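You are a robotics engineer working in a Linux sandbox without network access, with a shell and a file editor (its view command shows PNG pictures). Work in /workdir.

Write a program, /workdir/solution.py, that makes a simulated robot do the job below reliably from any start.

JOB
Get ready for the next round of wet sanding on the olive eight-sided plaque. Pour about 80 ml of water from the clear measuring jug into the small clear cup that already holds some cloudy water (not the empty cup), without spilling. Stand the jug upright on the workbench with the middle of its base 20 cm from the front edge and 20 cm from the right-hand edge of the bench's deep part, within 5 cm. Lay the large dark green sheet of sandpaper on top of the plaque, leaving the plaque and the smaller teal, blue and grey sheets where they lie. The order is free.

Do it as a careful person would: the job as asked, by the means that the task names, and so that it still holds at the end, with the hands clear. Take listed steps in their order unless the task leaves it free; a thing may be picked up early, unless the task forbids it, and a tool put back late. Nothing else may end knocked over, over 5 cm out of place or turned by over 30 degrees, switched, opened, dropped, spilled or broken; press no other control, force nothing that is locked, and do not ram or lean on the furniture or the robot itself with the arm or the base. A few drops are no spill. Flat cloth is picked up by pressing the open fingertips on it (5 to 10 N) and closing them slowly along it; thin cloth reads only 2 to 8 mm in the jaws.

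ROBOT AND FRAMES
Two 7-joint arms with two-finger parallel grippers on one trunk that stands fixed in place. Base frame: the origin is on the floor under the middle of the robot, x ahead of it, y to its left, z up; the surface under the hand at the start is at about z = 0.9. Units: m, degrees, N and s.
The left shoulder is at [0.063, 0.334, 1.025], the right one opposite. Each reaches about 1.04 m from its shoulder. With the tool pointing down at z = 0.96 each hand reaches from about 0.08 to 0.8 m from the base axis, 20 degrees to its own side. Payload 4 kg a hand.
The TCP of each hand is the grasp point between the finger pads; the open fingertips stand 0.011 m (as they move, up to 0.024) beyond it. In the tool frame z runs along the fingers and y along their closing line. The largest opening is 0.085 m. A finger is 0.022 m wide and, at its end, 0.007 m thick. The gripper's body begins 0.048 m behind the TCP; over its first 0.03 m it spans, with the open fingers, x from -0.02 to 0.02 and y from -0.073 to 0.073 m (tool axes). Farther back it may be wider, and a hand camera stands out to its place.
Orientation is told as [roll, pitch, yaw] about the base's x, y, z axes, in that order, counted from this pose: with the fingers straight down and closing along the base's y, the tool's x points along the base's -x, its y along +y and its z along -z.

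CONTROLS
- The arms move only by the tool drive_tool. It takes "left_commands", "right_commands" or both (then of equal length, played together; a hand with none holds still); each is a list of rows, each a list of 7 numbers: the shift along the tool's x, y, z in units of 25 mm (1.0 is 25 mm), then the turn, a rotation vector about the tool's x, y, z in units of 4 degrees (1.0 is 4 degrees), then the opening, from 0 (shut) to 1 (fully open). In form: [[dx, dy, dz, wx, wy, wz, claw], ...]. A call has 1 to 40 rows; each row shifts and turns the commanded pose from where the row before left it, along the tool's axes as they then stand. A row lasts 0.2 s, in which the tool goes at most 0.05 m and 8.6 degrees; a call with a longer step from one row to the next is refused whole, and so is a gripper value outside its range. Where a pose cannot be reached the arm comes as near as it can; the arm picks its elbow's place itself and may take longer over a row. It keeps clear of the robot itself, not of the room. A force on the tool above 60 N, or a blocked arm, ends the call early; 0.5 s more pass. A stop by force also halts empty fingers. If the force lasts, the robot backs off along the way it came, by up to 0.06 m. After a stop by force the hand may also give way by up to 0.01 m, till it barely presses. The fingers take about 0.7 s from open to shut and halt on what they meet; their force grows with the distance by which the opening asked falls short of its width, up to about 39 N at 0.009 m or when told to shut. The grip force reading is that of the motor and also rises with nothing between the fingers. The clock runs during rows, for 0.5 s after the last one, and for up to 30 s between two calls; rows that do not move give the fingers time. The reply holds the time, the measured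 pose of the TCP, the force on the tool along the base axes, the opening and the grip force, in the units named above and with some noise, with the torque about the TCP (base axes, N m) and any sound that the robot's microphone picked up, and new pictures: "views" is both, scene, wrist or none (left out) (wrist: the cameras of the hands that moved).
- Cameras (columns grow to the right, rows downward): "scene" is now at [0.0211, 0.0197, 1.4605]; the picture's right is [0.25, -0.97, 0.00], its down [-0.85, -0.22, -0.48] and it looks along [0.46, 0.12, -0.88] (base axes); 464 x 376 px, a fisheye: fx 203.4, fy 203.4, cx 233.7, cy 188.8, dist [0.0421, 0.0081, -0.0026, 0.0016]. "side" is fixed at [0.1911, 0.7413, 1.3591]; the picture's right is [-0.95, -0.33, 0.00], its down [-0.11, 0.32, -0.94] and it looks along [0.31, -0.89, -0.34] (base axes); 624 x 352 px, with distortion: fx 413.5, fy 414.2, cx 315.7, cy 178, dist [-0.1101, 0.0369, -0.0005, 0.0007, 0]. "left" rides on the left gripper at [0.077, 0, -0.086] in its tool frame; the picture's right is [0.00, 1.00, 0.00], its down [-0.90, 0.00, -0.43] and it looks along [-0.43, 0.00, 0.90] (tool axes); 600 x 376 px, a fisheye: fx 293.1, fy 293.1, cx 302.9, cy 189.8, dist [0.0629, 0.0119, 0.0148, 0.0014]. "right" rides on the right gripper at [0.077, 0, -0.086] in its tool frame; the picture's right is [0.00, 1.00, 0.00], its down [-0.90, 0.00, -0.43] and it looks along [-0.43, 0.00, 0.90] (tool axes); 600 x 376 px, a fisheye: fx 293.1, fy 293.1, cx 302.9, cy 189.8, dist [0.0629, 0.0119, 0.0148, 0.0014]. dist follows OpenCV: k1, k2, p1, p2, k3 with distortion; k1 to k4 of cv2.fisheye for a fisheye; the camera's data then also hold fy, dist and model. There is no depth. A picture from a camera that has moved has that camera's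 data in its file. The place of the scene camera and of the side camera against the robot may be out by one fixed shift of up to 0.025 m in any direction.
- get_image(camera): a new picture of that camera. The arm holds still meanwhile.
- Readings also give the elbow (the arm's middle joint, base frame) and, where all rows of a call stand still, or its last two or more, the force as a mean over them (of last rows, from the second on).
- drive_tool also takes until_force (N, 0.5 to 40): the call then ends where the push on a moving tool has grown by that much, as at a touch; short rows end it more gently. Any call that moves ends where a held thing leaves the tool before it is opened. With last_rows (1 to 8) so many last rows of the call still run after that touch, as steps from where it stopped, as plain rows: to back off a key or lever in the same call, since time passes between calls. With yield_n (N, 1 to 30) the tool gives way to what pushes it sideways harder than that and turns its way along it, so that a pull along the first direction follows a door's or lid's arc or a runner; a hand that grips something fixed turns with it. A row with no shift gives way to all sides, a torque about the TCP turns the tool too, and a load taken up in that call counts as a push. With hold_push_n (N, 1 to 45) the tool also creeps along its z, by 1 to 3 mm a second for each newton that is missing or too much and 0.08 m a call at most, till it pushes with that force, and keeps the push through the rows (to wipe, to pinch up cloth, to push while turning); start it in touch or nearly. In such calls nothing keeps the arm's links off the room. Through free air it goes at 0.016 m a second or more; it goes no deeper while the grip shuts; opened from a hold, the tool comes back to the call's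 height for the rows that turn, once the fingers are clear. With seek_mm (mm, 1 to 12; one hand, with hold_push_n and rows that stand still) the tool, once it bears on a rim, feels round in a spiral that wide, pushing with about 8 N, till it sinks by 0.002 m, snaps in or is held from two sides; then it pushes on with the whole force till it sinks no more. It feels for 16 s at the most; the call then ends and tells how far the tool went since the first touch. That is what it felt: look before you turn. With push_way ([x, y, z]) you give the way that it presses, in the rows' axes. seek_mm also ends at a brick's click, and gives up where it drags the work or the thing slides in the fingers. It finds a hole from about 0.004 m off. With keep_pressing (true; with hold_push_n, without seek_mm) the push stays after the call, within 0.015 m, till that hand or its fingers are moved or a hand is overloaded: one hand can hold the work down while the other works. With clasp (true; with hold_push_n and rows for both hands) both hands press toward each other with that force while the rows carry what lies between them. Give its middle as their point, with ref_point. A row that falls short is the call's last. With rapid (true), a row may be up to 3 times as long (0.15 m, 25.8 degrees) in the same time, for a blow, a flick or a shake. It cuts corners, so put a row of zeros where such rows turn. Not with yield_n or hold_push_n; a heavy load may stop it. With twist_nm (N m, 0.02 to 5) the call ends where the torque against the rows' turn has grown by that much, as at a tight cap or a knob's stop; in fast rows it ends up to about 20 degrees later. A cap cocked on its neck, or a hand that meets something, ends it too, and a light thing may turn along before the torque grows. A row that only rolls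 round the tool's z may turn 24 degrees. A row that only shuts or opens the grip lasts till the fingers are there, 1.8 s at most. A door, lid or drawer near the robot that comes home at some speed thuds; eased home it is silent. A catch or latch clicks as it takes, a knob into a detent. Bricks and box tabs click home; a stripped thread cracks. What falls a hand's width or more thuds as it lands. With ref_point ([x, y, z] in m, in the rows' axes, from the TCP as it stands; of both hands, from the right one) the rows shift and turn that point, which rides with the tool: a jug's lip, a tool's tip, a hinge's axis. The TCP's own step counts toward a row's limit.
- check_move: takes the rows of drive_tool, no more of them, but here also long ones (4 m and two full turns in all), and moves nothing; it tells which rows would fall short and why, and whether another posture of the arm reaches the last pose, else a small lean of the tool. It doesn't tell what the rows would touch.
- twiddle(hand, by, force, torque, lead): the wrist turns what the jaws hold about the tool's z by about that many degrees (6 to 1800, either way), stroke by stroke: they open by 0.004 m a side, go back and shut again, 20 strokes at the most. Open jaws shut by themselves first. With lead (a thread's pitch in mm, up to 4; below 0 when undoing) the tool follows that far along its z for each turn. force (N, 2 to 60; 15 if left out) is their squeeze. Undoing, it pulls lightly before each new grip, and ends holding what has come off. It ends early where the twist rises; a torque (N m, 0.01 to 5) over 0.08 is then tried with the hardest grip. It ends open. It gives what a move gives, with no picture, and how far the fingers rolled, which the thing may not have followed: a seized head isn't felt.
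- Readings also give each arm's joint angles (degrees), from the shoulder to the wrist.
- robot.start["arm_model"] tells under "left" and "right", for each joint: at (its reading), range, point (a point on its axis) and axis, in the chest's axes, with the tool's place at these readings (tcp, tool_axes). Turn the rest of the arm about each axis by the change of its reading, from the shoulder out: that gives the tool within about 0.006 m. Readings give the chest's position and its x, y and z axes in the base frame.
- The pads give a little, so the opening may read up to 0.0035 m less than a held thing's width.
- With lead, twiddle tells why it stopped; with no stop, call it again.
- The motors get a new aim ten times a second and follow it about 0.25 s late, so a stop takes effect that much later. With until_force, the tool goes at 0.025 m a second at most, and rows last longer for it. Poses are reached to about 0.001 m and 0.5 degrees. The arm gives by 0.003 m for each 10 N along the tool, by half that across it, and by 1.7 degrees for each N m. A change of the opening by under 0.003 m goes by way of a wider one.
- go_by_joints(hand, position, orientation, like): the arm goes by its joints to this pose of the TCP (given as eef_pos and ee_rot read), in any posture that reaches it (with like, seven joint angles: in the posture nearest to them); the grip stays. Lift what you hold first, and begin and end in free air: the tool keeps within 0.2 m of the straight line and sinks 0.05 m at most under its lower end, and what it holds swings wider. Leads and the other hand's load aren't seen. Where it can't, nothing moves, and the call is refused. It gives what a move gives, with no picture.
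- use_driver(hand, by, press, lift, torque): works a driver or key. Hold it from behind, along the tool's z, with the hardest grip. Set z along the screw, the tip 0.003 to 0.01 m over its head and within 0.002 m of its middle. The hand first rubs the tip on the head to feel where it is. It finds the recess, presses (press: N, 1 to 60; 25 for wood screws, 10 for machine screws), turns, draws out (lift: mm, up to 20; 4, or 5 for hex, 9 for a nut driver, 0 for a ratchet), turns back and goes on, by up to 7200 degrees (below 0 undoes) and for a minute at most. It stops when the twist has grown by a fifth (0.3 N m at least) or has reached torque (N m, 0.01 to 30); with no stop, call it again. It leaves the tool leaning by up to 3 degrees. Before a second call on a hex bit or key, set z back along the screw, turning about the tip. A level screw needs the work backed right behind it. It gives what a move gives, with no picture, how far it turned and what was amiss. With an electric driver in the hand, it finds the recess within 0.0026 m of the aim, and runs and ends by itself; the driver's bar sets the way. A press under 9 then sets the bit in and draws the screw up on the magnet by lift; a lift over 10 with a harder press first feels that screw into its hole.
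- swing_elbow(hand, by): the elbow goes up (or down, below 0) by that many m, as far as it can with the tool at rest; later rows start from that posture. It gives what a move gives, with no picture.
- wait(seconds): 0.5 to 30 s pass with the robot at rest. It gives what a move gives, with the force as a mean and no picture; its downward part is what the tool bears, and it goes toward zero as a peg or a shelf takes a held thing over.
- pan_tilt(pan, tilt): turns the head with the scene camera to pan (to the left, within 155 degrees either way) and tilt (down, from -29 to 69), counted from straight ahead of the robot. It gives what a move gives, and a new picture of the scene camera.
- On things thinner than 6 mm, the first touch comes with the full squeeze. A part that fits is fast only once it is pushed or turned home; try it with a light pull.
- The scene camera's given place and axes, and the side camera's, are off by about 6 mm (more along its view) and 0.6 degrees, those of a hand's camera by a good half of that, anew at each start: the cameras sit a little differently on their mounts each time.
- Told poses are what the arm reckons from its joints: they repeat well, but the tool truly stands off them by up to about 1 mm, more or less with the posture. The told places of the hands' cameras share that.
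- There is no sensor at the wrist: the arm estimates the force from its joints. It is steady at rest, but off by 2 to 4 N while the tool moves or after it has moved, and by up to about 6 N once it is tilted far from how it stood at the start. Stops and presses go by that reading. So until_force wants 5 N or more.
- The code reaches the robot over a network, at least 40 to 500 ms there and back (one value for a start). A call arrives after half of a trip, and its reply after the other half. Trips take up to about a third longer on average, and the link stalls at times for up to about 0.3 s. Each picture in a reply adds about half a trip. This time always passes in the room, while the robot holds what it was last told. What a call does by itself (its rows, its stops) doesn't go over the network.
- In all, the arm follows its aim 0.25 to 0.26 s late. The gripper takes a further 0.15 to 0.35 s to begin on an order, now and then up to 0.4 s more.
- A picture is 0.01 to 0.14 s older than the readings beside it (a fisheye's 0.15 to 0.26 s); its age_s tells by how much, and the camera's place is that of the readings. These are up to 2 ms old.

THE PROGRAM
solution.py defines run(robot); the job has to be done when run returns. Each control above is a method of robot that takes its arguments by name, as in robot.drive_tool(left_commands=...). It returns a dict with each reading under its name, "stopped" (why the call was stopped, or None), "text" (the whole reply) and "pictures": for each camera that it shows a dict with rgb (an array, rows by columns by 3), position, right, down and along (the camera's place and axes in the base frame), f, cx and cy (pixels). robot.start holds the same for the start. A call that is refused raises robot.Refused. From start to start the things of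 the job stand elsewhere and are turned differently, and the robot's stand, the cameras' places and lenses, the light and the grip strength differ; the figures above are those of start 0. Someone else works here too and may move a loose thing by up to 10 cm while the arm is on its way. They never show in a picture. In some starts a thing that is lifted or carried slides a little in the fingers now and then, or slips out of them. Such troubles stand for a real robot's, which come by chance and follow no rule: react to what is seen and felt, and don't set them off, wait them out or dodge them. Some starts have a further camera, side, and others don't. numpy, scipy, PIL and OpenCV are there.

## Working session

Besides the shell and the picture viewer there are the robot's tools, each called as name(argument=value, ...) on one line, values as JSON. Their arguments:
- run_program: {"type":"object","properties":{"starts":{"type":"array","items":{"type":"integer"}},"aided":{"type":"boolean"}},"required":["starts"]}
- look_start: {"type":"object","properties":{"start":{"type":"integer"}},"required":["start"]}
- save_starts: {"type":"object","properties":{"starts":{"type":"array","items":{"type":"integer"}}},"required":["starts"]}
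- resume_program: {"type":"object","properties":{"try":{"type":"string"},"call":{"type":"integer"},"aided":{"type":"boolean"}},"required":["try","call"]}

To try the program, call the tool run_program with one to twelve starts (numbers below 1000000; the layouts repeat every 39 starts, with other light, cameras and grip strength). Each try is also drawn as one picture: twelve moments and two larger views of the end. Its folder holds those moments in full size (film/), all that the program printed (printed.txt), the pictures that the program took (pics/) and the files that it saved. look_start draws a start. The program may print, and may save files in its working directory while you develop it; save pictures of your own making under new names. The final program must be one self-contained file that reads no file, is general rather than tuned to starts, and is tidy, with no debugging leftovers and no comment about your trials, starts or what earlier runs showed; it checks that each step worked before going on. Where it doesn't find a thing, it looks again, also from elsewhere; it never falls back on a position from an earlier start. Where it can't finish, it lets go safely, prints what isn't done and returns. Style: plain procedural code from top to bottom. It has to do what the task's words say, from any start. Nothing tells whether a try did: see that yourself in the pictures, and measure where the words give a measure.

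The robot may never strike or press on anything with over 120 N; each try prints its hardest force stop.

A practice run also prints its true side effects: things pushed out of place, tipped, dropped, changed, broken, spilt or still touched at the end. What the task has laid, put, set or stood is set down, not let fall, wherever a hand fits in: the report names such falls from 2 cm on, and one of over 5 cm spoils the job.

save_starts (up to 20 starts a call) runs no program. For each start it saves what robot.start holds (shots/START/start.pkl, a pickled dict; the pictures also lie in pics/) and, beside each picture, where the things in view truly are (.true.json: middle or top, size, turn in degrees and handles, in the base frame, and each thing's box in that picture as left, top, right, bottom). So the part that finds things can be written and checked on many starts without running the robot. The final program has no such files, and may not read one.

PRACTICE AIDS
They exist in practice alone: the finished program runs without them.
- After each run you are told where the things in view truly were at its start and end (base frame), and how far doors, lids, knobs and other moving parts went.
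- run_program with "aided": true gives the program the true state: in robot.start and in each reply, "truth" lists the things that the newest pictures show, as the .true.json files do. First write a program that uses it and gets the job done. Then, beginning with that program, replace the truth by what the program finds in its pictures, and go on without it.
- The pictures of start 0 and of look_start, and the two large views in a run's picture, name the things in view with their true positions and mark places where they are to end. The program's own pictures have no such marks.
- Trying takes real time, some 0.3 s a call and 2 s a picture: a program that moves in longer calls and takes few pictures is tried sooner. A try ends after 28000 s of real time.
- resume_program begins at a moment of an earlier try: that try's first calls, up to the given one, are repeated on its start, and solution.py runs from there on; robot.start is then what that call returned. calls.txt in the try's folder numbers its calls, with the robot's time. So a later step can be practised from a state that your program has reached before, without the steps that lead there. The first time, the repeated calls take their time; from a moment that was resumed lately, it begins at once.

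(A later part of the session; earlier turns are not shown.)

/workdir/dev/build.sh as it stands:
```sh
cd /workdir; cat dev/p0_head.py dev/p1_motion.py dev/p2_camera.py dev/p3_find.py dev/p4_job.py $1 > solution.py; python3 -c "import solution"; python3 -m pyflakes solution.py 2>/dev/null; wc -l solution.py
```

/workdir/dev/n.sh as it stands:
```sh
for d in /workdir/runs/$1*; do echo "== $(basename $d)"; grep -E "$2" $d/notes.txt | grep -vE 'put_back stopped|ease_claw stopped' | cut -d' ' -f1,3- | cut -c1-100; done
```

run_program(starts=[80,82,83,89,98,110,113,115], aided=true)

```text
start 80: the program ran to its end; ended at 436 s after 187 calls; force stops 0; side effects: none; picture: runs/018_start80/film.png
truly, at the start (base frame, m): measuring jug middle [0.449, -0.037, 0.962], turned 113.0 degrees; clear plastic water cup middle [0.71, -0.03, 0.936], turned -139.0 degrees; workbench top [0.59, 0.463, 0.9], turned -90.0 degrees; dark green eight-hundred-grit sandpaper middle [0.72, -0.346, 0.902], its own corners [[0.703, -0.264, 0.905], [0.641, -0.374, 0.904], [0.735, -0.424, 0.9], [0.801, -0.313, 0.9]], 100% lying open; green resin and wood plaque middle [0.881, 0.263, 0.907], turned -11.0 degrees
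truly, at the end (base frame, m): measuring jug middle [0.443, 0.009, 0.962], turned -18.0 degrees; clear plastic water cup middle [0.71, -0.03, 0.936], turned -139.0 degrees; workbench top [0.59, 0.463, 0.9], turned -90.0 degrees; dark green eight-hundred-grit sandpaper middle [0.88, 0.261, 0.918], its own corners [[0.945, 0.314, 0.918], [0.819, 0.312, 0.926], [0.821, 0.216, 0.931], [0.947, 0.205, 0.915]], 98% lying open; green resin and wood plaque middle [0.881, 0.263, 0.907], turned -11.0 degrees; lid middle [0.727, -0.611, 1.048], turned 98.0 degrees; lid middle [0.78, -0.535, 1.048], turned 98.0 degrees; tub of white pearl powder middle [0.727, -0.611, 1.035], turned 98.0 degrees; lid middle [0.723, -0.609, 1.018], turned 51.0 degrees; tub of cream glow powder middle [0.78, -0.535, 1.035], turned 98.0 degrees; lid middle [0.782, -0.535, 1.018], turned 51.0 degrees; empty clear tub middle [0.723, -0.609, 1.005], turned 51.0 degrees; dark slate three-twenty-grit sandpaper middle [0.684, -0.25, 0.901], its own corners [[0.636, -0.22, 0.902], [0.663, -0.304, 0.901], [0.734, -0.276, 0.901], [0.704, -0.201, 0.902]], 100% lying open; lid middle [0.725, -0.609, 0.988], turned 4.0 degrees; empty clear tub middle [0.782, -0.535, 1.005], turned 51.0 degrees; lid middle [0.782, -0.536, 0.988], turned 4.0 degrees
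truly, parts that move: blue scale tare button slides from 0 (shut) to 2 (open) mm: -0 at the start, -0 to -0 on the way, -0 at the end; pink scale power button slides from 0 (shut) to 2 (open) mm: -0 at the start, -0 to -0 on the way, -0 at the end

start 82: the program ran to its end; ended at 417 s after 177 calls; force stops 0; side effects: none; picture: runs/018_start82/film.png
truly, at the start (base frame, m): measuring jug middle [0.343, 0.098, 0.962], turned 161.0 degrees; clear plastic water cup middle [0.671, -0.016, 0.936], turned -33.0 degrees; workbench top [0.64, 0.513, 0.9], turned -90.0 degrees; dark green eight-hundred-grit sandpaper middle [0.77, -0.296, 0.902], its own corners [[0.753, -0.214, 0.905], [0.691, -0.324, 0.904], [0.785, -0.374, 0.9], [0.851, -0.263, 0.9]], 100% lying open; green resin and wood plaque middle [0.895, 0.359, 0.907], turned -1.0 degrees
truly, at the end (base frame, m): measuring jug middle [0.497, 0.058, 0.962], turned -15.0 degrees; clear plastic water cup middle [0.671, -0.016, 0.936], turned -33.0 degrees; workbench top [0.64, 0.513, 0.9], turned -90.0 degrees; dark green eight-hundred-grit sandpaper middle [0.885, 0.365, 0.919], its own corners [[0.918, 0.441, 0.924], [0.81, 0.378, 0.925], [0.849, 0.3, 0.92], [0.968, 0.344, 0.918]], 97% lying open; green resin and wood plaque middle [0.896, 0.359, 0.907], turned -1.0 degrees; lid middle [0.777, -0.561, 1.048], turned 98.0 degrees; tub of white pearl powder middle [0.777, -0.561, 1.035], turned 98.0 degrees; lid middle [0.773, -0.559, 1.018], turned 51.0 degrees; empty clear tub middle [0.773, -0.559, 1.005], turned 51.0 degrees; lid middle [0.83, -0.485, 1.048], turned 98.0 degrees; lid middle [0.775, -0.559, 0.988], turned 4.0 degrees; tub of cream glow powder middle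 [0.83, -0.485, 1.035], turned 98.0 degrees; lid middle [0.832, -0.485, 1.018], turned 51.0 degrees; empty clear tub middle [0.775, -0.559, 0.974], turned 4.0 degrees; lid middle [0.775, -0.56, 0.957], turned -43.0 degrees; empty clear tub middle [0.832, -0.485, 1.005], turned 51.0 degrees
truly, parts that move: blue scale tare button slides from 0 (shut) to 2 (open) mm: -0 at the start, -0 to -0 on the way, -0 at the end; pink scale power button slides from 0 (shut) to 2 (open) mm: -0 at the start, -0 to -0 on the way, -0 at the end

start 83: the program ran to its end; ended at 310 s after 145 calls; force stops 0; side effects: none; picture: runs/018_start83/film.png
truly, at the start (base frame, m): measuring jug middle [0.425, 0.233, 0.962], turned 72.0 degrees; clear plastic water cup middle [0.757, -0.155, 0.936], turned -180.0 degrees; workbench top [0.59, 0.463, 0.9], turned -90.0 degrees; dark green eight-hundred-grit sandpaper middle [0.72, -0.346, 0.902], its own corners [[0.703, -0.264, 0.905], [0.641, -0.374, 0.904], [0.735, -0.424, 0.9], [0.801, -0.313, 0.9]], 100% lying open; green resin and wood plaque middle [0.684, 0.078, 0.907], turned 152.0 degrees
truly, at the end (base frame, m): measuring jug middle [0.443, 0.004, 0.962], turned -18.0 degrees; clear plastic water cup middle [0.757, -0.155, 0.936], turned -180.0 degrees; workbench top [0.59, 0.463, 0.9], turned -90.0 degrees; dark green eight-hundred-grit sandpaper middle [0.682, 0.08, 0.917], its own corners [[0.647, 0.156, 0.919], [0.617, 0.033, 0.923], [0.713, 0.009, 0.926], [0.753, 0.131, 0.913]], 100% lying open; green resin and wood plaque middle [0.684, 0.078, 0.907], turned 153.0 degrees; lid middle [0.727, -0.611, 1.048], turned 98.0 degrees; lid middle [0.78, -0.535, 1.048], turned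 98.0 degrees; tub of white pearl powder middle [0.727, -0.611, 1.035], turned 98.0 degrees; lid middle [0.723, -0.609, 1.018], turned 51.0 degrees; tub of cream glow powder middle [0.78, -0.535, 1.035], turned 98.0 degrees; lid middle [0.782, -0.535, 1.018], turned 51.0 degrees; empty clear tub middle [0.723, -0.609, 1.005], turned 51.0 degrees; dark slate three-twenty-grit sandpaper middle [0.684, -0.251, 0.901], its own corners [[0.638, -0.217, 0.902], [0.659, -0.303, 0.901], [0.732, -0.279, 0.901], [0.707, -0.203, 0.902]], 100% lying open; lid middle [0.725, -0.609, 0.988], turned 4.0 degrees; empty clear tub middle [0.782, -0.535, 1.005], turned 51.0 degrees; lid middle [0.782, -0.536, 0.988], turned 4.0 degrees
truly, parts that move: blue scale tare button slides from 0 (shut) to 2 (open) mm: -0 at the start, -0 to -0 on the way, -0 at the end; pink scale power button slides from 0 (shut) to 2 (open) mm: -0 at the start, -0 to -0 on the way, -0 at the end

start 89: the program ran to its end; ended at 319 s after 148 calls; force stops 0; side effects: none; picture: runs/018_start89/film.png
truly, at the start (base frame, m): measuring jug middle [0.515, 0.086, 0.962], turned 111.0 degrees; clear plastic water cup middle [0.699, -0.121, 0.936], turned 32.0 degrees; workbench top [0.59, 0.412, 0.9], turned -90.0 degrees; dark green eight-hundred-grit sandpaper middle [0.719, -0.397, 0.902], its own corners [[0.703, -0.314, 0.905], [0.641, -0.425, 0.904], [0.735, -0.474, 0.9], [0.801, -0.363, 0.9]], 100% lying open; green resin and wood plaque middle [0.73, 0.218, 0.907], turned 24.0 degrees
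truly, at the end (base frame, m): measuring jug middle [0.444, -0.043, 0.962], turned -20.0 degrees; clear plastic water cup middle [0.699, -0.121, 0.936], turned 32.0 degrees; workbench top [0.59, 0.412, 0.9], turned -90.0 degrees; dark green eight-hundred-grit sandpaper middle [0.731, 0.222, 0.917], its own corners [[0.749, 0.304, 0.917], [0.65, 0.226, 0.92], [0.711, 0.148, 0.928], [0.818, 0.218, 0.915]], 100% lying open; green resin and wood plaque middle [0.73, 0.218, 0.907], turned 24.0 degrees; dark slate three-twenty-grit sandpaper middle [0.684, -0.3, 0.901], its own corners [[0.636, -0.269, 0.902], [0.661, -0.354, 0.901], [0.733, -0.327, 0.901], [0.705, -0.252, 0.902]], 100% lying open; worn teal two-forty-grit sandpaper middle [0.711, -0.299, 0.9], its own corners [[0.658, -0.267, 0.9], [0.692, -0.352, 0.9], [0.759, -0.331, 0.9], [0.729, -0.247, 0.9]], 100% lying open; blue six-sided coaster middle [0.565, 0.78, 0.905], turned -75.0 degrees; lid middle [0.78, -0.586, 1.048], turned 98.0 degrees; olive sandpaper scrap middle [0.715, -0.281, 0.901], its own corners [[0.703, -0.256, 0.902], [0.723, -0.311, 0.901], [0.734, -0.295, 0.901], [0.734, -0.295, 0.901]], 100% lying open; lid middle [0.727, -0.661, 1.048], turned 98.0 degrees; tub of cream glow powder middle [0.78, -0.586, 1.035], turned 98.0 degrees; blue scale tare button middle [0.701, 0.538, 0.929], slid to -0.0 (shut 0.0, open 0.002); lid middle [0.782, -0.585, 1.018], turned 51.0 degrees; tub of white pearl powder middle [0.727, -0.661, 1.035], turned 98.0 degrees; pink scale power button middle [0.71, 0.564, 0.929], slid to -0.0 (shut 0.0, open 0.002)
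truly, parts that move: blue scale tare button slides from 0 (shut) to 2 (open) mm: -0 at the start, -0 to -0 on the way, -0 at the end; pink scale power button slides from 0 (shut) to 2 (open) mm: -0 at the start, -0 to -0 on the way, -0 at the end

start 98: the program ran to its end; ended at 372 s after 147 calls; force stops 0; side effects: none; picture: runs/018_start98/film.png
truly, at the start (base frame, m): measuring jug middle [0.388, -0.08, 0.962], turned -178.0 degrees; clear plastic water cup middle [0.815, -0.132, 0.936], turned -179.0 degrees; workbench top [0.59, 0.462, 0.9], turned -90.0 degrees; dark green eight-hundred-grit sandpaper middle [0.719, -0.347, 0.902], its own corners [[0.703, -0.264, 0.905], [0.641, -0.375, 0.904], [0.735, -0.424, 0.9], [0.801, -0.313, 0.9]], 100% lying open; green resin and wood plaque middle [0.722, 0.227, 0.907], turned 3.0 degrees
truly, at the end (base frame, m): measuring jug middle [0.441, 0.008, 0.962], turned -25.0 degrees; clear plastic water cup middle [0.815, -0.132, 0.936], turned -179.0 degrees; workbench top [0.59, 0.462, 0.9], turned -90.0 degrees; dark green eight-hundred-grit sandpaper middle [0.724, 0.229, 0.918], its own corners [[0.769, 0.3, 0.918], [0.649, 0.26, 0.924], [0.68, 0.167, 0.929], [0.804, 0.196, 0.915]], 100% lying open; green resin and wood plaque middle [0.722, 0.227, 0.907], turned 3.0 degrees; lid middle [0.727, -0.611, 1.048], turned 98.0 degrees; lid middle [0.78, -0.536, 1.048], turned 98.0 degrees; tub of white pearl powder middle [0.727, -0.611, 1.035], turned 98.0 degrees; lid middle [0.723, -0.61, 1.018], turned 51.0 degrees; tub of cream glow powder middle [0.78, -0.536, 1.035], turned 98.0 degrees; lid middle [0.782, -0.535, 1.018], turned 51.0 degrees; empty clear tub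 middle [0.723, -0.61, 1.005], turned 51.0 degrees; dark slate three-twenty-grit sandpaper middle [0.684, -0.251, 0.901], its own corners [[0.638, -0.217, 0.902], [0.658, -0.303, 0.901], [0.731, -0.28, 0.901], [0.708, -0.203, 0.902]], 100% lying open; lid middle [0.725, -0.609, 0.988], turned 4.0 degrees; empty clear tub middle [0.782, -0.535, 1.005], turned 51.0 degrees; lid middle [0.781, -0.536, 0.988], turned 4.0 degrees
truly, parts that move: blue scale tare button slides from 0 (shut) to 2 (open) mm: -0 at the start, -0 to -0 on the way, -0 at the end; pink scale power button slides from 0 (shut) to 2 (open) mm: -0 at the start, -0 to -0 on the way, -0 at the end

start 110: the program ran to its end; ended at 484 s after 203 calls; force stops 0; side effects: none; picture: runs/018_start110/film.png
truly, at the start (base frame, m): measuring jug middle [0.63, -0.125, 0.962], turned -34.0 degrees; clear plastic water cup middle [0.906, -0.183, 0.936], turned 179.0 degrees; workbench top [0.64, 0.413, 0.9], turned -90.0 degrees; dark green eight-hundred-grit sandpaper middle [0.77, -0.396, 0.902], its own corners [[0.753, -0.314, 0.905], [0.691, -0.424, 0.904], [0.785, -0.474, 0.9], [0.851, -0.363, 0.9]], 100% lying open; green resin and wood plaque middle [0.927, 0.228, 0.907], turned 14.0 degrees
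truly, at the end (base frame, m): measuring jug middle [0.493, -0.041, 0.962], turned -19.0 degrees; clear plastic water cup middle [0.906, -0.183, 0.936], turned 179.0 degrees; workbench top [0.64, 0.413, 0.9], turned -90.0 degrees; dark green eight-hundred-grit sandpaper middle [0.915, 0.225, 0.916], its own corners [[0.947, 0.303, 0.919], [0.837, 0.242, 0.918], [0.883, 0.157, 0.907], [1.0, 0.206, 0.914]], 100% lying open; green resin and wood plaque middle [0.927, 0.228, 0.907], turned 14.0 degrees; dark slate three-twenty-grit sandpaper middle [0.732, -0.3, 0.901], its own corners [[0.688, -0.264, 0.902], [0.703, -0.351, 0.901], [0.778, -0.332, 0.901], [0.759, -0.254, 0.902]], 100% lying open; blue six-sided coaster middle [0.615, 0.78, 0.905], turned -75.0 degrees; worn teal two-forty-grit sandpaper middle [0.76, -0.299, 0.9], its own corners [[0.708, -0.265, 0.9], [0.739, -0.352, 0.9], [0.807, -0.332, 0.9], [0.779, -0.247, 0.9]], 100% lying open; olive sandpaper scrap middle [0.765, -0.284, 0.901], its own corners [[0.755, -0.257, 0.902], [0.771, -0.313, 0.901], [0.783, -0.299, 0.901], [0.783, -0.299, 0.901]], 100% lying open; lid middle [0.777, -0.661, 1.048], turned 98.0 degrees; lid middle [0.83, -0.585, 1.048], turned 98.0 degrees; tub of white pearl powder middle [0.777, -0.661, 1.035], turned 98.0 degrees; tub of cream glow powder middle [0.83, -0.585, 1.035], turned 98.0 degrees; lid middle [0.773, -0.659, 1.018], turned 51.0 degrees; lid middle [0.832, -0.585, 1.018], turned 51.0 degrees; pink scale power button middle [0.76, 0.564, 0.929], slid to -0.0 (shut 0.0, open 0.002)
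truly, parts that move: blue scale tare button slides from 0 (shut) to 2 (open) mm: -0 at the start, -0 to -0 on the way, -0 at the end; pink scale power button slides from 0 (shut) to 2 (open) mm: -0 at the start, -0 to -0 on the way, -0 at the end

start 113: the program ran to its end; ended at 402 s after 176 calls; force stops 0; side effects: none; picture: runs/018_start113/film.png
truly, at the start (base frame, m): measuring jug middle [0.68, 0.247, 0.962], turned 58.0 degrees; clear plastic water cup middle [0.663, 0.0, 0.936], turned -63.0 degrees; workbench top [0.64, 0.513, 0.9], turned -90.0 degrees; dark green eight-hundred-grit sandpaper middle [0.77, -0.296, 0.902], its own corners [[0.753, -0.214, 0.905], [0.691, -0.324, 0.904], [0.785, -0.374, 0.9], [0.851, -0.263, 0.9]], 100% lying open; green resin and wood plaque middle [0.908, 0.282, 0.907], turned 13.0 degrees
truly, at the end (base frame, m): measuring jug middle [0.495, 0.055, 0.962], turned -21.0 degrees; clear plastic water cup middle [0.663, 0.0, 0.936], turned -63.0 degrees; workbench top [0.64, 0.513, 0.9], turned -90.0 degrees; dark green eight-hundred-grit sandpaper middle [0.896, 0.288, 0.92], its own corners [[0.916, 0.369, 0.918], [0.821, 0.29, 0.934], [0.872, 0.222, 0.94], [0.982, 0.282, 0.922]], 97% lying open; green resin and wood plaque middle [0.908, 0.282, 0.907], turned 13.0 degrees; lid middle [0.777, -0.561, 1.048], turned 98.0 degrees; tub of white pearl powder middle [0.777, -0.561, 1.035], turned 98.0 degrees; lid middle [0.773, -0.559, 1.018], turned 51.0 degrees; empty clear tub middle [0.773, -0.559, 1.005], turned 51.0 degrees; lid middle [0.83, -0.485, 1.048], turned 98.0 degrees; lid middle [0.775, -0.559, 0.988], turned 4.0 degrees; tub of cream glow powder middle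 [0.83, -0.485, 1.035], turned 98.0 degrees; lid middle [0.832, -0.485, 1.018], turned 51.0 degrees; empty clear tub middle [0.775, -0.559, 0.974], turned 4.0 degrees; lid middle [0.775, -0.56, 0.957], turned -43.0 degrees; empty clear tub middle [0.832, -0.485, 1.005], turned 51.0 degrees
truly, parts that move: blue scale tare button slides from 0 (shut) to 2 (open) mm: -0 at the start, -0 to -0 on the way, -0 at the end; pink scale power button slides from 0 (shut) to 2 (open) mm: -0 at the start, -0 to -0 on the way, -0 at the end

start 115: the program ran to its end; ended at 429 s after 174 calls; force stops 0; side effects: none; picture: runs/018_start115/film.png
truly, at the start (base frame, m): measuring jug middle [0.744, 0.059, 0.962], turned -116.0 degrees; clear plastic water cup middle [0.902, -0.081, 0.936], turned -49.0 degrees; workbench top [0.64, 0.513, 0.9], turned -90.0 degrees; dark green eight-hundred-grit sandpaper middle [0.77, -0.296, 0.902], its own corners [[0.753, -0.214, 0.905], [0.691, -0.324, 0.904], [0.785, -0.374, 0.9], [0.851, -0.263, 0.9]], 100% lying open; green resin and wood plaque middle [0.801, 0.363, 0.907], turned -64.0 degrees
truly, at the end (base frame, m): measuring jug middle [0.492, 0.057, 0.962], turned -21.0 degrees; clear plastic water cup middle [0.902, -0.081, 0.936], turned -49.0 degrees; workbench top [0.64, 0.513, 0.9], turned -90.0 degrees; dark green eight-hundred-grit sandpaper middle [0.799, 0.364, 0.918], its own corners [[0.81, 0.447, 0.917], [0.719, 0.36, 0.922], [0.785, 0.288, 0.916], [0.885, 0.367, 0.914]], 100% lying open; green resin and wood plaque middle [0.801, 0.363, 0.907], turned -64.0 degrees; lid middle [0.777, -0.561, 1.048], turned 98.0 degrees; tub of white pearl powder middle [0.777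, -0.561, 1.035], turned 98.0 degrees; lid middle [0.773, -0.559, 1.018], turned 51.0 degrees; empty clear tub middle [0.773, -0.559, 1.005], turned 51.0 degrees; lid middle [0.83, -0.485, 1.048], turned 98.0 degrees; lid middle [0.775, -0.559, 0.988], turned 4.0 degrees; tub of cream glow powder middle [0.83, -0.485, 1.035], turned 98.0 degrees; lid middle [0.832, -0.485, 1.018], turned 51.0 degrees; empty clear tub middle [0.775, -0.559, 0.974], turned 4.0 degrees; lid middle [0.775, -0.56, 0.957], turned -43.0 degrees; empty clear tub middle [0.832, -0.485, 1.005], turned 51.0 degrees
truly, parts that move: blue scale tare button slides from 0 (shut) to 2 (open) mm: -0 at the start, -0 to -0 on the way, -0 at the end; pink scale power button slides from 0 (shut) to 2 (open) mm: -0 at the start, -0 to -0 on the way, -0 at the end
```

```bash
cd /workdir; sh dev/n.sh 018 '!|pours|pinch|laid|spot'
```

```text
== 018_start110
24 spot 478,-39 s0.89 err -2,-4
31 !unseen jug 618,-118 0d s0.79 l0.002 err -0,-1 34d
34 !unseen jug 618,-118 0d s0.79 l0.012 err -0,-1 34d
34 !unseen jug 618,-118 0d s0.79 l0.021 err -0,-1 34d
153 pinch right in 62 z-0.99 w1.5
162 laid right in 142 lean 25
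177 pinch left in 148 z-1.00 w1.5
178 !REFUSED carry_sheet:travel go_by_joints it found no way there; nothing moved
188 laid left in 384 lean 35
202 pours [ 65.1 121.6 145.2] = 80.1 cpu 20
== 018_start113
24 spot 482,60 s0.87 err 2,-6
94 !REFUSED park:travel go_by_joints it found no way there; nothing moved
126 pinch right in 62 z-1.00 w1.8
135 laid right in 57 lean 5
150 pinch left in 58 z-1.00 w1.8
161 laid left in 384 lean 30
175 pours [ 65.  124.8 147.2] = 82.2 cpu 21
== 018_start115
24 spot 478,63 s0.89 err -2,-3
125 pinch right in 62 z-1.00 w1.6
134 laid right in 57 lean 5
149 pinch left in 62 z-1.00 w1.6
160 laid left in 38 lean 25
174 pours [ 64.1 114.1 144.1] = 80.0 cpu 18
== 018_start80
24 spot 428,13 s0.94 err -2,-3
123 !STOP lay_sheet:pinch_sheet stopped in row 3 (right hand): the held thing left the tool; the com
123 !nopinch right in 62 z-1.00 w0.0
138 pinch right in 62 z-1.00 w1.7
147 laid right in 149 lean 25
162 pinch left in 152 z-1.00 w1.7
173 laid left in 360 lean 25
187 pours [ 65.6 119.9 146.5] = 81.0 cpu 19
== 018_start82
24 spot 480,64 s0.81 err 0,-2
31 !unseen jug 357,93 0d s0.83 l0.004 err 1,-0 -161d
34 !unseen jug 357,93 0d s0.79 l0.018 err 1,-0 -161d
34 !unseen jug 357,93 0d s0.75 l0.011 err 1,-0 -161d
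128 pinch right in 62 z-1.00 w2.0
137 laid right in 57 lean 5
152 pinch left in 64 z-1.00 w1.6
163 laid left in 370 lean 25
177 pours [ 65.5 120.5 146. ] = 80.5 cpu 19
== 018_start83
24 spot 427,11 s0.94 err -3,-5
122 pinch right in 62 z-1.00 w1.4
133 laid right in 74 lean 25
145 pours [ 67.4 124.8 152.6] = 85.2 cpu 17
== 018_start89
24 spot 428,-40 s0.94 err -2,-4
123 pinch right in 62 z-1.00 w2.3
134 laid right in 394 lean 30
144 !GBJ right [ 39.  -0.   0. 102.  -0.  53.   0.] [ 18.   0. -20. 101.  -0.  53.   1.]
148 pours [ 63.9 125.  145.2] = 81.3 cpu 19
== 018_start98
24 spot 428,14 s0.82 err -2,-1
45 !STOP stand_jug:carry_by_rim stopped in row 5 (right hand): the force on the tool changed by as m
122 pinch right in 62 z-1.00 w1.5
133 laid right in 376 lean 35
147 pours [ 68.  118.7 151.5] = 83.5 cpu 20
```

```bash
cd /workdir && ls dev runs | head -120 && sh dev/build.sh && wc -l solution.py && sed -n 1,330p solution.py
```

```text
dev:
a0.py
a1.py
a2.py
a3.py
a_rim.py
a_sheet.py
build.sh
common.py
e1.py
e2.py
inject.py
kin.py
lib0.py
mot.py
n.sh
off.py
p0_head.py
p1_motion.py
p2_camera.py
p3_find.py
p4_job.py
shim.py
simpour.py
vm.py
vol.py
x0.py
x1.py
x2.py

runs:
003_start0
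004_start0
005_start0
006_start30
006_start32
006_start37
007_start37
008_start16
009_start14
009_start32
010_start32
011_start40
011_start51
012_start51
013_start51
014_start58
014_start67
014_start68
014_start69
014_start70
014_start72
015_start72
016_start64
016_start65
016_start77
017_start103
017_start104
018_start110
018_start113
018_start115
018_start80
018_start82
018_start83
018_start89
018_start98
935 solution.py
935 solution.py
"""Pour 80 ml from the jug into the cloudy cup, stand the jug on its spot, lay the green sheet on the plaque."""
from itertools import product

import cv2
import numpy as np
from scipy.optimize import least_squares
from scipy.spatial.distance import cdist
from scipy.spatial.transform import Rotation

# The job (ml, m).
AMOUNT, AMOUNT_SLACK = 80, 6
SPOT_FROM_EDGES = 0.2

# The room: the bench top, and the square ahead of the robot in which things are looked for.
BENCH_Z, BENCH_DEPTH = 0.9, 0.72
UP = np.array([0.0, 0.0, 1.0])
SEARCH_MIDDLE, SEARCH_REACH = np.array([0.64, 0.0, BENCH_Z]), 0.48

# The robot (m and degrees; tool frame where it applies).
HANDS = ("left", "right")
OTHER = {"left": "right", "right": "left"}
SHOULDER = {"left": np.array([0.063, 0.334, 1.025]), "right": np.array([0.063, -0.334, 1.025])}
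UPPER_ARM, FOREARM, WRIST_TO_TCP = 0.421, 0.314, 0.31
TOOL_DOWN = np.diag([-1.0, 1.0, -1.0])
CAMERA_AT, CAMERA_DIP = np.array([0.077, 0.0, -0.086]), 25.5
FULL_OPENING, FINGERTIP = 0.085, 0.023
HAND_BALLS = np.array([[0, -0.04, -0.06, 0.03], [0, 0.04, -0.06, 0.03], [0, 0, -0.01, 0.035],
                       [0, 0, -0.13, 0.048], [0, 0, -0.2, 0.055], [0.075, 0, -0.1, 0.036]])

# The things (m). The inner radius of a vessel is given as its growth with height and its value at the bench.
JUG_HEIGHT, JUG_RIM, JUG_FOOT, JUG_LIP, JUG_HANDLE = 0.125, 0.05, 0.0415, 0.06, 0.082
JUG_INSIDE = (0.087, 0.0381)
CUP_HEIGHT, CUP_RIM = 0.071, 0.0395
CUP_INSIDE = (0.15, 0.0264)
SHEET_HALVES = (0.0635, 0.054)
SHEET_OUTLINE = np.array([(1, 1), (-1, 1), (-1, -1), (1, -1)]) * SHEET_HALVES
PLAQUE_HEIGHT = 0.014
PLAQUE_OUTLINE = np.array([(0.092, 0.03), (0.045, 0.051), (-0.045, 0.051), (-0.092, 0.03),
                           (-0.092, -0.03), (-0.045, -0.051), (0.045, -0.051), (0.092, -0.03)])

# The way of working.
HANDLE_AT_SPOT = -18    # azimuth of the jug's handle at which the right hand takes it from the side
SAG_PER_PIXEL = 0.45    # how far the jug hangs over in that grip for each pixel that its scale sinks
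READY_TILT = 41         # tilt at which the jug waits over the cup
BRIM_TILT = 47.7        # tilt at which the water of the full jug reaches the lip
ML_PER_DEGREE = 11.7    # what the jug can hold less for each further degree
ML_PER_POUR_DEGREE = 8.3    # what runs out in one timed pour for each degree past the brim
PINCH_OPENING, PINCH_FLAP = 0.5, 0.026
SHEET_LEAN = 25         # lean of the hand at which the pinched sheet is nearly level
SHEET_HANG = 0.07       # how far the pinched sheet hangs below the hand
TRAVEL_HEIGHT = 0.2     # height at which an empty hand clears the things on the bench
SURE = 0.5              # the score from which a thing counts as seen

# What the program knows.
readings = {}
claw = {hand: 1.0 for hand in HANDS}
mounts = {hand: np.zeros(6) for hand in HANDS}
wood_tones = {}
grain_seen = []
grain_pairs = []
place, heading, candidates = {}, {}, {}
water = {"jug": 0.068, "cup": 0.026}
cup_volumes = []


# ---------------------------------------------------------------- geometry

def level(azimuth):
    """The level unit vector with this azimuth."""
    return np.array([np.cos(np.radians(azimuth)), np.sin(np.radians(azimuth)), 0.0])


def azimuth_of(vector):
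    return np.degrees(np.arctan2(vector[1], vector[0]))


def wrap(angle):
    return (angle + 180.0) % 360.0 - 180.0


def apart(a, b):
    """The level distance between two points."""
    return np.hypot(a[0] - b[0], a[1] - b[1])


def on_bench(point):
    return np.array([point[0], point[1], BENCH_Z])


def turn(axis, angle):
    return Rotation.from_rotvec(np.radians(angle) * np.asarray(axis)).as_matrix()


def pointing(azimuth, pitch):
    """Tool axes with the fingers along an azimuth, pitched down, and the camera on the upper side."""
    c, s = np.cos(np.radians(pitch)), np.sin(np.radians(pitch))
    x, z = s * level(azimuth) + c * UP, c * level(azimuth) - s * UP
    return np.stack([x, np.cross(z, x), z], axis=1)


def shifted(pose, by):
    return pose[0] + by, pose[1]


def drawn_back(pose, distance):
    return shifted(pose, -distance * pose[1][:, 2])


def posture(hand, pose, bend=None):
    """Joint angles for a pose with the elbow straight up; bend is 1 for a wrist bent down, -1 for one bent up."""
    arm = drawn_back(pose, WRIST_TO_TCP)[0] - SHOULDER[hand]
    length, azimuth = np.linalg.norm(arm), azimuth_of(arm)
    slope = np.degrees(np.arcsin(arm[2] / length))
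    upper, fore = (np.degrees(np.arccos(np.clip((length**2 + a**2 - b**2) / (2 * length * a), -1, 1)))
                   for a, b in ((UPPER_ARM, FOREARM), (FOREARM, UPPER_ARM)))
    wrist = pointing(azimuth, fore - slope).T @ pose[1]
    if bend is None:
        bend = 1 if abs(azimuth_of(-wrist[:, 2])) < 110 else -1
    first, last = azimuth_of(-bend * wrist[:, 2]), -azimuth_of(bend * wrist[2])
    sign = 1 if hand == "right" else -1
    return [sign * azimuth, 90 - slope - upper, 0.0, upper + fore,
            -sign * first, bend * np.degrees(np.arccos(np.clip(wrist[2, 2], -1, 1))), -sign * last]


def reachable(hand, pose):
    """Whether the arm takes this pose with its elbow up and some room left in its joints."""
    joints = posture(hand, pose)
    return 27 < joints[3] < 138 and abs(joints[5]) < 108 and abs(joints[6]) < 160


def viewing(hand, target, height, dip, turned=0):
    """A pose whose camera looks at the target from this high over it, and as near that dip and side as the arm reaches."""
    for steeper, aside in sorted(product(range(-45, 31, 3), range(-39, 40, 3)), key=np.linalg.norm):
        azimuth, slope = azimuth_of(target - SHOULDER[hand]) + turned + 2 * aside, max(dip + steeper, 30)
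        sight, axes = pointing(azimuth, slope)[:, 2], pointing(azimuth, slope - CAMERA_DIP)
        pose = target + height * sight / sight[2] - axes @ CAMERA_AT, axes
        if reachable(hand, pose):
            return pose
    raise RuntimeError(f"the {hand} camera cannot get a view of {np.round(target, 2)}")


def twist(hand, pose):
    """How far the wrist is rolled from having the camera on the arm's outer side."""
    return wrap(azimuth_of(pose[1][:, 1]) + 90 - azimuth_of(pose[0] - SHOULDER[hand]))


# ---------------------------------------------------------------- moving

def note(reply):
    readings.update(reply)
    return reply


def pose_of(hand):
    axes = Rotation.from_euler("xyz", readings[hand + "_ee_rot"], degrees=True).as_matrix()
    return np.array(readings[hand + "_eef_pos"]), axes @ TOOL_DOWN


def at(hand, pose, within=0.012):
    point, axes = pose_of(hand)
    return np.linalg.norm(point - pose[0]) < within and np.trace(axes.T @ pose[1]) > 2.99


def holding(hand):
    return claw[hand] == 0 and readings[hand + "_width"] > 0.0008


def rows_through(hand, start, poses, step, swing):
    """Rows that lead through the poses, each of at most `step` m and `swing` degrees."""
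    rows, (point, axes) = [], start
    for to_point, to_axes in poses:
        rotation = Rotation.from_matrix(axes.T @ to_axes).as_rotvec(degrees=True)
        count = int(max(np.linalg.norm(to_point - point) / step, np.linalg.norm(rotation) / swing)) + 1
        for _ in range(count):
            shift = axes.T @ (to_point - point) / count
            rows.append(np.r_[shift / 0.025, rotation / count / 4, claw[hand]].tolist())
            axes = axes @ Rotation.from_rotvec(rotation / count, degrees=True).as_matrix()
        point = to_point
    return rows


def move(robot, hand, poses, step=0.04, swing=7.0, **options):
    """Drive through the poses. Tells whether the hand got to the last one; only a guarded move may stop short."""
    rows = rows_through(hand, pose_of(hand), poses, step, swing)
    for first in range(0, len(rows), 40):
        if note(robot.drive_tool(**{hand + "_commands": rows[first:first + 40]}, **options))["stopped"]:
            return False
    return at(hand, poses[-1])


def aloft(hand, pose, height):
    """The pose raised to a height over the bench, and drawn in as far as the arm needs."""
    rise = max(BENCH_Z + height - pose[0][2], 0)
    inward = -level(azimuth_of(pose[0] - SHOULDER[hand]))
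    for share in np.arange(0, 1.5, 0.1):
        raised = shifted(pose, rise * (UP + share * inward))
        if posture(hand, raised)[3] > 24:
            break
    return raised


def travel(robot, hand, pose, bend=None):
    """Take the hand to a pose, over the things on the bench, and with the elbow kept up and away from the walls."""
    height = TRAVEL_HEIGHT + SHEET_HANG * holding(hand)
    here, there = aloft(hand, pose_of(hand), height), aloft(hand, pose, height)
    if np.linalg.norm(pose_of(hand)[0] - pose[0]) > 0.04 or np.trace(here[1].T @ there[1]) < 2.9:
        if here[0][2] > pose_of(hand)[0][2] + 0.01:
            move(robot, hand, [here])
        try:
            angles = Rotation.from_matrix(there[1] @ TOOL_DOWN).as_euler("xyz", degrees=True)
            note(robot.go_by_joints(hand=hand, position=there[0].tolist(), orientation=angles.tolist(),
                                    like=[float(angle) for angle in posture(hand, there, bend)]))
        except robot.Refused:
            move(robot, hand, [there])
        if not at(hand, there, 0.03):
            return False
    if not at(hand, pose, 0.003):
        move(robot, hand, [pose])
    return at(hand, pose)


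def park(robot, hand):
    azimuth = 35 if hand == "left" else -8
    pose = SHOULDER[hand] + 0.42 * level(azimuth) + 0.16 * UP, pointing(azimuth, 65)
    if not (at(hand, pose) or travel(robot, hand, pose) or travel(robot, hand, pose)):
        raise RuntimeError(f"the {hand} hand cannot get out of the way")


def set_claw(robot, hand, opening):
    claw[hand] = opening
    return note(robot.drive_tool(**{hand + "_commands": [[0, 0, 0, 0, 0, 0, opening]]}))[hand + "_width"]


def ease_claw(robot, hand, opening, way=(0, 0, 0), **options):
    """Change the opening slowly while the hand shifts along `way` as far as each finger moves."""
    for _ in range(6):
        now = readings[hand + "_width"] / FULL_OPENING
        stages = np.repeat(np.linspace(now, opening, int(abs(opening - now) / 0.05) + 1)[1:], 3)
        if len(stages) == 0:
            break
        step = pose_of(hand)[1].T @ way * abs(opening - now) * FULL_OPENING / 2 / len(stages)
        rows = [np.r_[step / 0.025, 0, 0, 0, stage].tolist() for stage in stages]
        if not note(robot.drive_tool(**{hand + "_commands": rows}, **options))["stopped"]:
            break
    return set_claw(robot, hand, opening)


def let_go(robot, hand):
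    """If the hand still holds something, lower it till it rests, and leave it there."""
    if holding(hand):
        here = pose_of(hand)
        move(robot, hand, [(on_bench(here[0]), here[1])], step=0.008, until_force=9)
        ease_claw(robot, hand, 0.35)
        move(robot, hand, [drawn_back(pose_of(hand), 0.065)], step=0.01)


# ---------------------------------------------------------------- cameras

def lens_radius(picture, angle):
    return angle * np.polyval([*picture["dist"][3::-1], 1.0], angle**2)


def pixels_of(picture, points):
    """Where points of the base frame lie in a fisheye picture."""
    x, y, z = np.moveaxis((points - picture["position"]) @ picture["axes"], -1, 0)
    across = np.hypot(x, y) + 1e-12
    scale = lens_radius(picture, np.arctan2(across, z)) / across
    return np.stack([picture["cx"] + picture["f"] * x * scale, picture["cy"] + picture["fy"] * y * scale], axis=-1)


def points_at(picture, pixels, height):
    """Where the rays through pixels meet a level plane at this height over the bench."""
    x, y = (pixels[:, 0] - picture["cx"]) / picture["f"], (pixels[:, 1] - picture["cy"]) / picture["fy"]
    across, angles = np.hypot(x, y) + 1e-12, np.linspace(0, 1.6, 400)
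    angle = np.interp(across, lens_radius(picture, angles), angles)
    rays = np.stack([x / across * np.sin(angle), y / across * np.sin(angle), np.cos(angle)], 1) @ picture["axes"].T
    return picture["position"] + rays * (BENCH_Z + height - picture["position"][2]) / rays[:, 2:]


def plan_grid(centre, reach, cell, height=0.0):
    """A square of points round a centre, with x along the rows and y along the columns."""
    steps = cell * np.arange(-round(reach / cell), round(reach / cell) + 1)
    x, y = np.meshgrid(centre[0] + steps, centre[1] + steps, indexing="ij")
    return np.stack([x, y, np.full_like(x, BENCH_Z + height)], axis=-1)


def tones_at(picture, points):
    """The tones (logarithms of green, red / green and blue / green) at a 2-D array of points, and which are seen."""
    u, v = np.moveaxis(pixels_of(picture, points).astype(np.float32), -1, 0)
    tones = cv2.remap(picture["tones"], u, v, cv2.INTER_LINEAR, borderMode=cv2.BORDER_REPLICATE)
    return tones, cv2.remap(picture["clear"], u, v, cv2.INTER_NEAREST) > 0


def remounted(picture, errors):
    """The picture with its camera shifted and turned, in its own axes, from where it was told to be."""
    (place, axes), error = picture["told"], errors[picture["hand"]]
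    return {**picture, "position": place + axes @ error[:3], "axes": axes @ Rotation.from_rotvec(error[3:]).as_matrix()}


def developed(raw, hand):
    """A hand camera's picture with its tones, its true place and a mask of what the fingers leave clear."""
    red, green, blue = np.moveaxis(np.log(cv2.GaussianBlur(np.float32(raw["rgb"]), (0, 0), 0.7) + 6), -1, 0)
    told = np.array(raw["position"]), np.stack([raw["right"], raw["down"], raw["along"]], axis=1)
    picture = remounted({**raw, "hand": hand, "told": told}, mounts)
    picture["tones"] = np.dstack([green, red - green, blue - green])
    point, axes = pose_of(hand)
    half = readings[hand + "_width"] / 2
    picture["clear"] = np.ones(green.shape, np.uint8)
    for side in (-1, 1):
        finger = [(x, side * (half + y), z) for x in (-0.013, 0.013) for y, z in
                  ((-0.003, 0.026 - 6 * half**2), (0.012, 0.026 - 6 * half**2), (-0.003, -0.05), (0.016, -0.05))]
        linkage = [(x, side * y, z) for x in (-0.018, 0.018) for y, z in
                   ((half, -0.02), (half + 0.032, -0.024), (0.068, -0.06), (0.0, -0.06))]
        for part in (finger, linkage):
            outline = np.int32(pixels_of(picture, point + np.array(part) @ axes.T))
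            cv2.fillConvexPoly(picture["clear"], cv2.convexHull(outline), 0)
    if hand not in wood_tones:
        tones, seen = tones_at(picture, plan_grid(picture["position"], 0.3, 0.005))
        wood_tones[hand] = np.median(tones[seen & (tones[..., 1] >= np.percentile(tones[seen, 1], 50))], axis=0)
    picture["wood"] = wood_tones[hand]
    return picture


def match_grain(picture):
    """Pair marks in the bench's grain between this picture and the earlier ones."""
    grid = plan_grid(points_at(picture, np.array([[picture["cx"], picture["cy"]]]), 0)[0], 0.3, 0.001)
    tones, seen = tones_at(picture, grid)
    grain = np.uint8(np.clip(128 + 400 * (tones[..., 0] - cv2.GaussianBlur(tones[..., 0], (0, 0), 12)), 0, 255))
    wood = cv2.GaussianBlur(tones[..., 1], (0, 0), 4) > picture["wood"][1] - 0.08
    marks, looks = cv2.SIFT_create(nfeatures=2500).detectAndCompute(grain, cv2.erode(np.uint8(seen & wood), np.ones((13, 13))))
```

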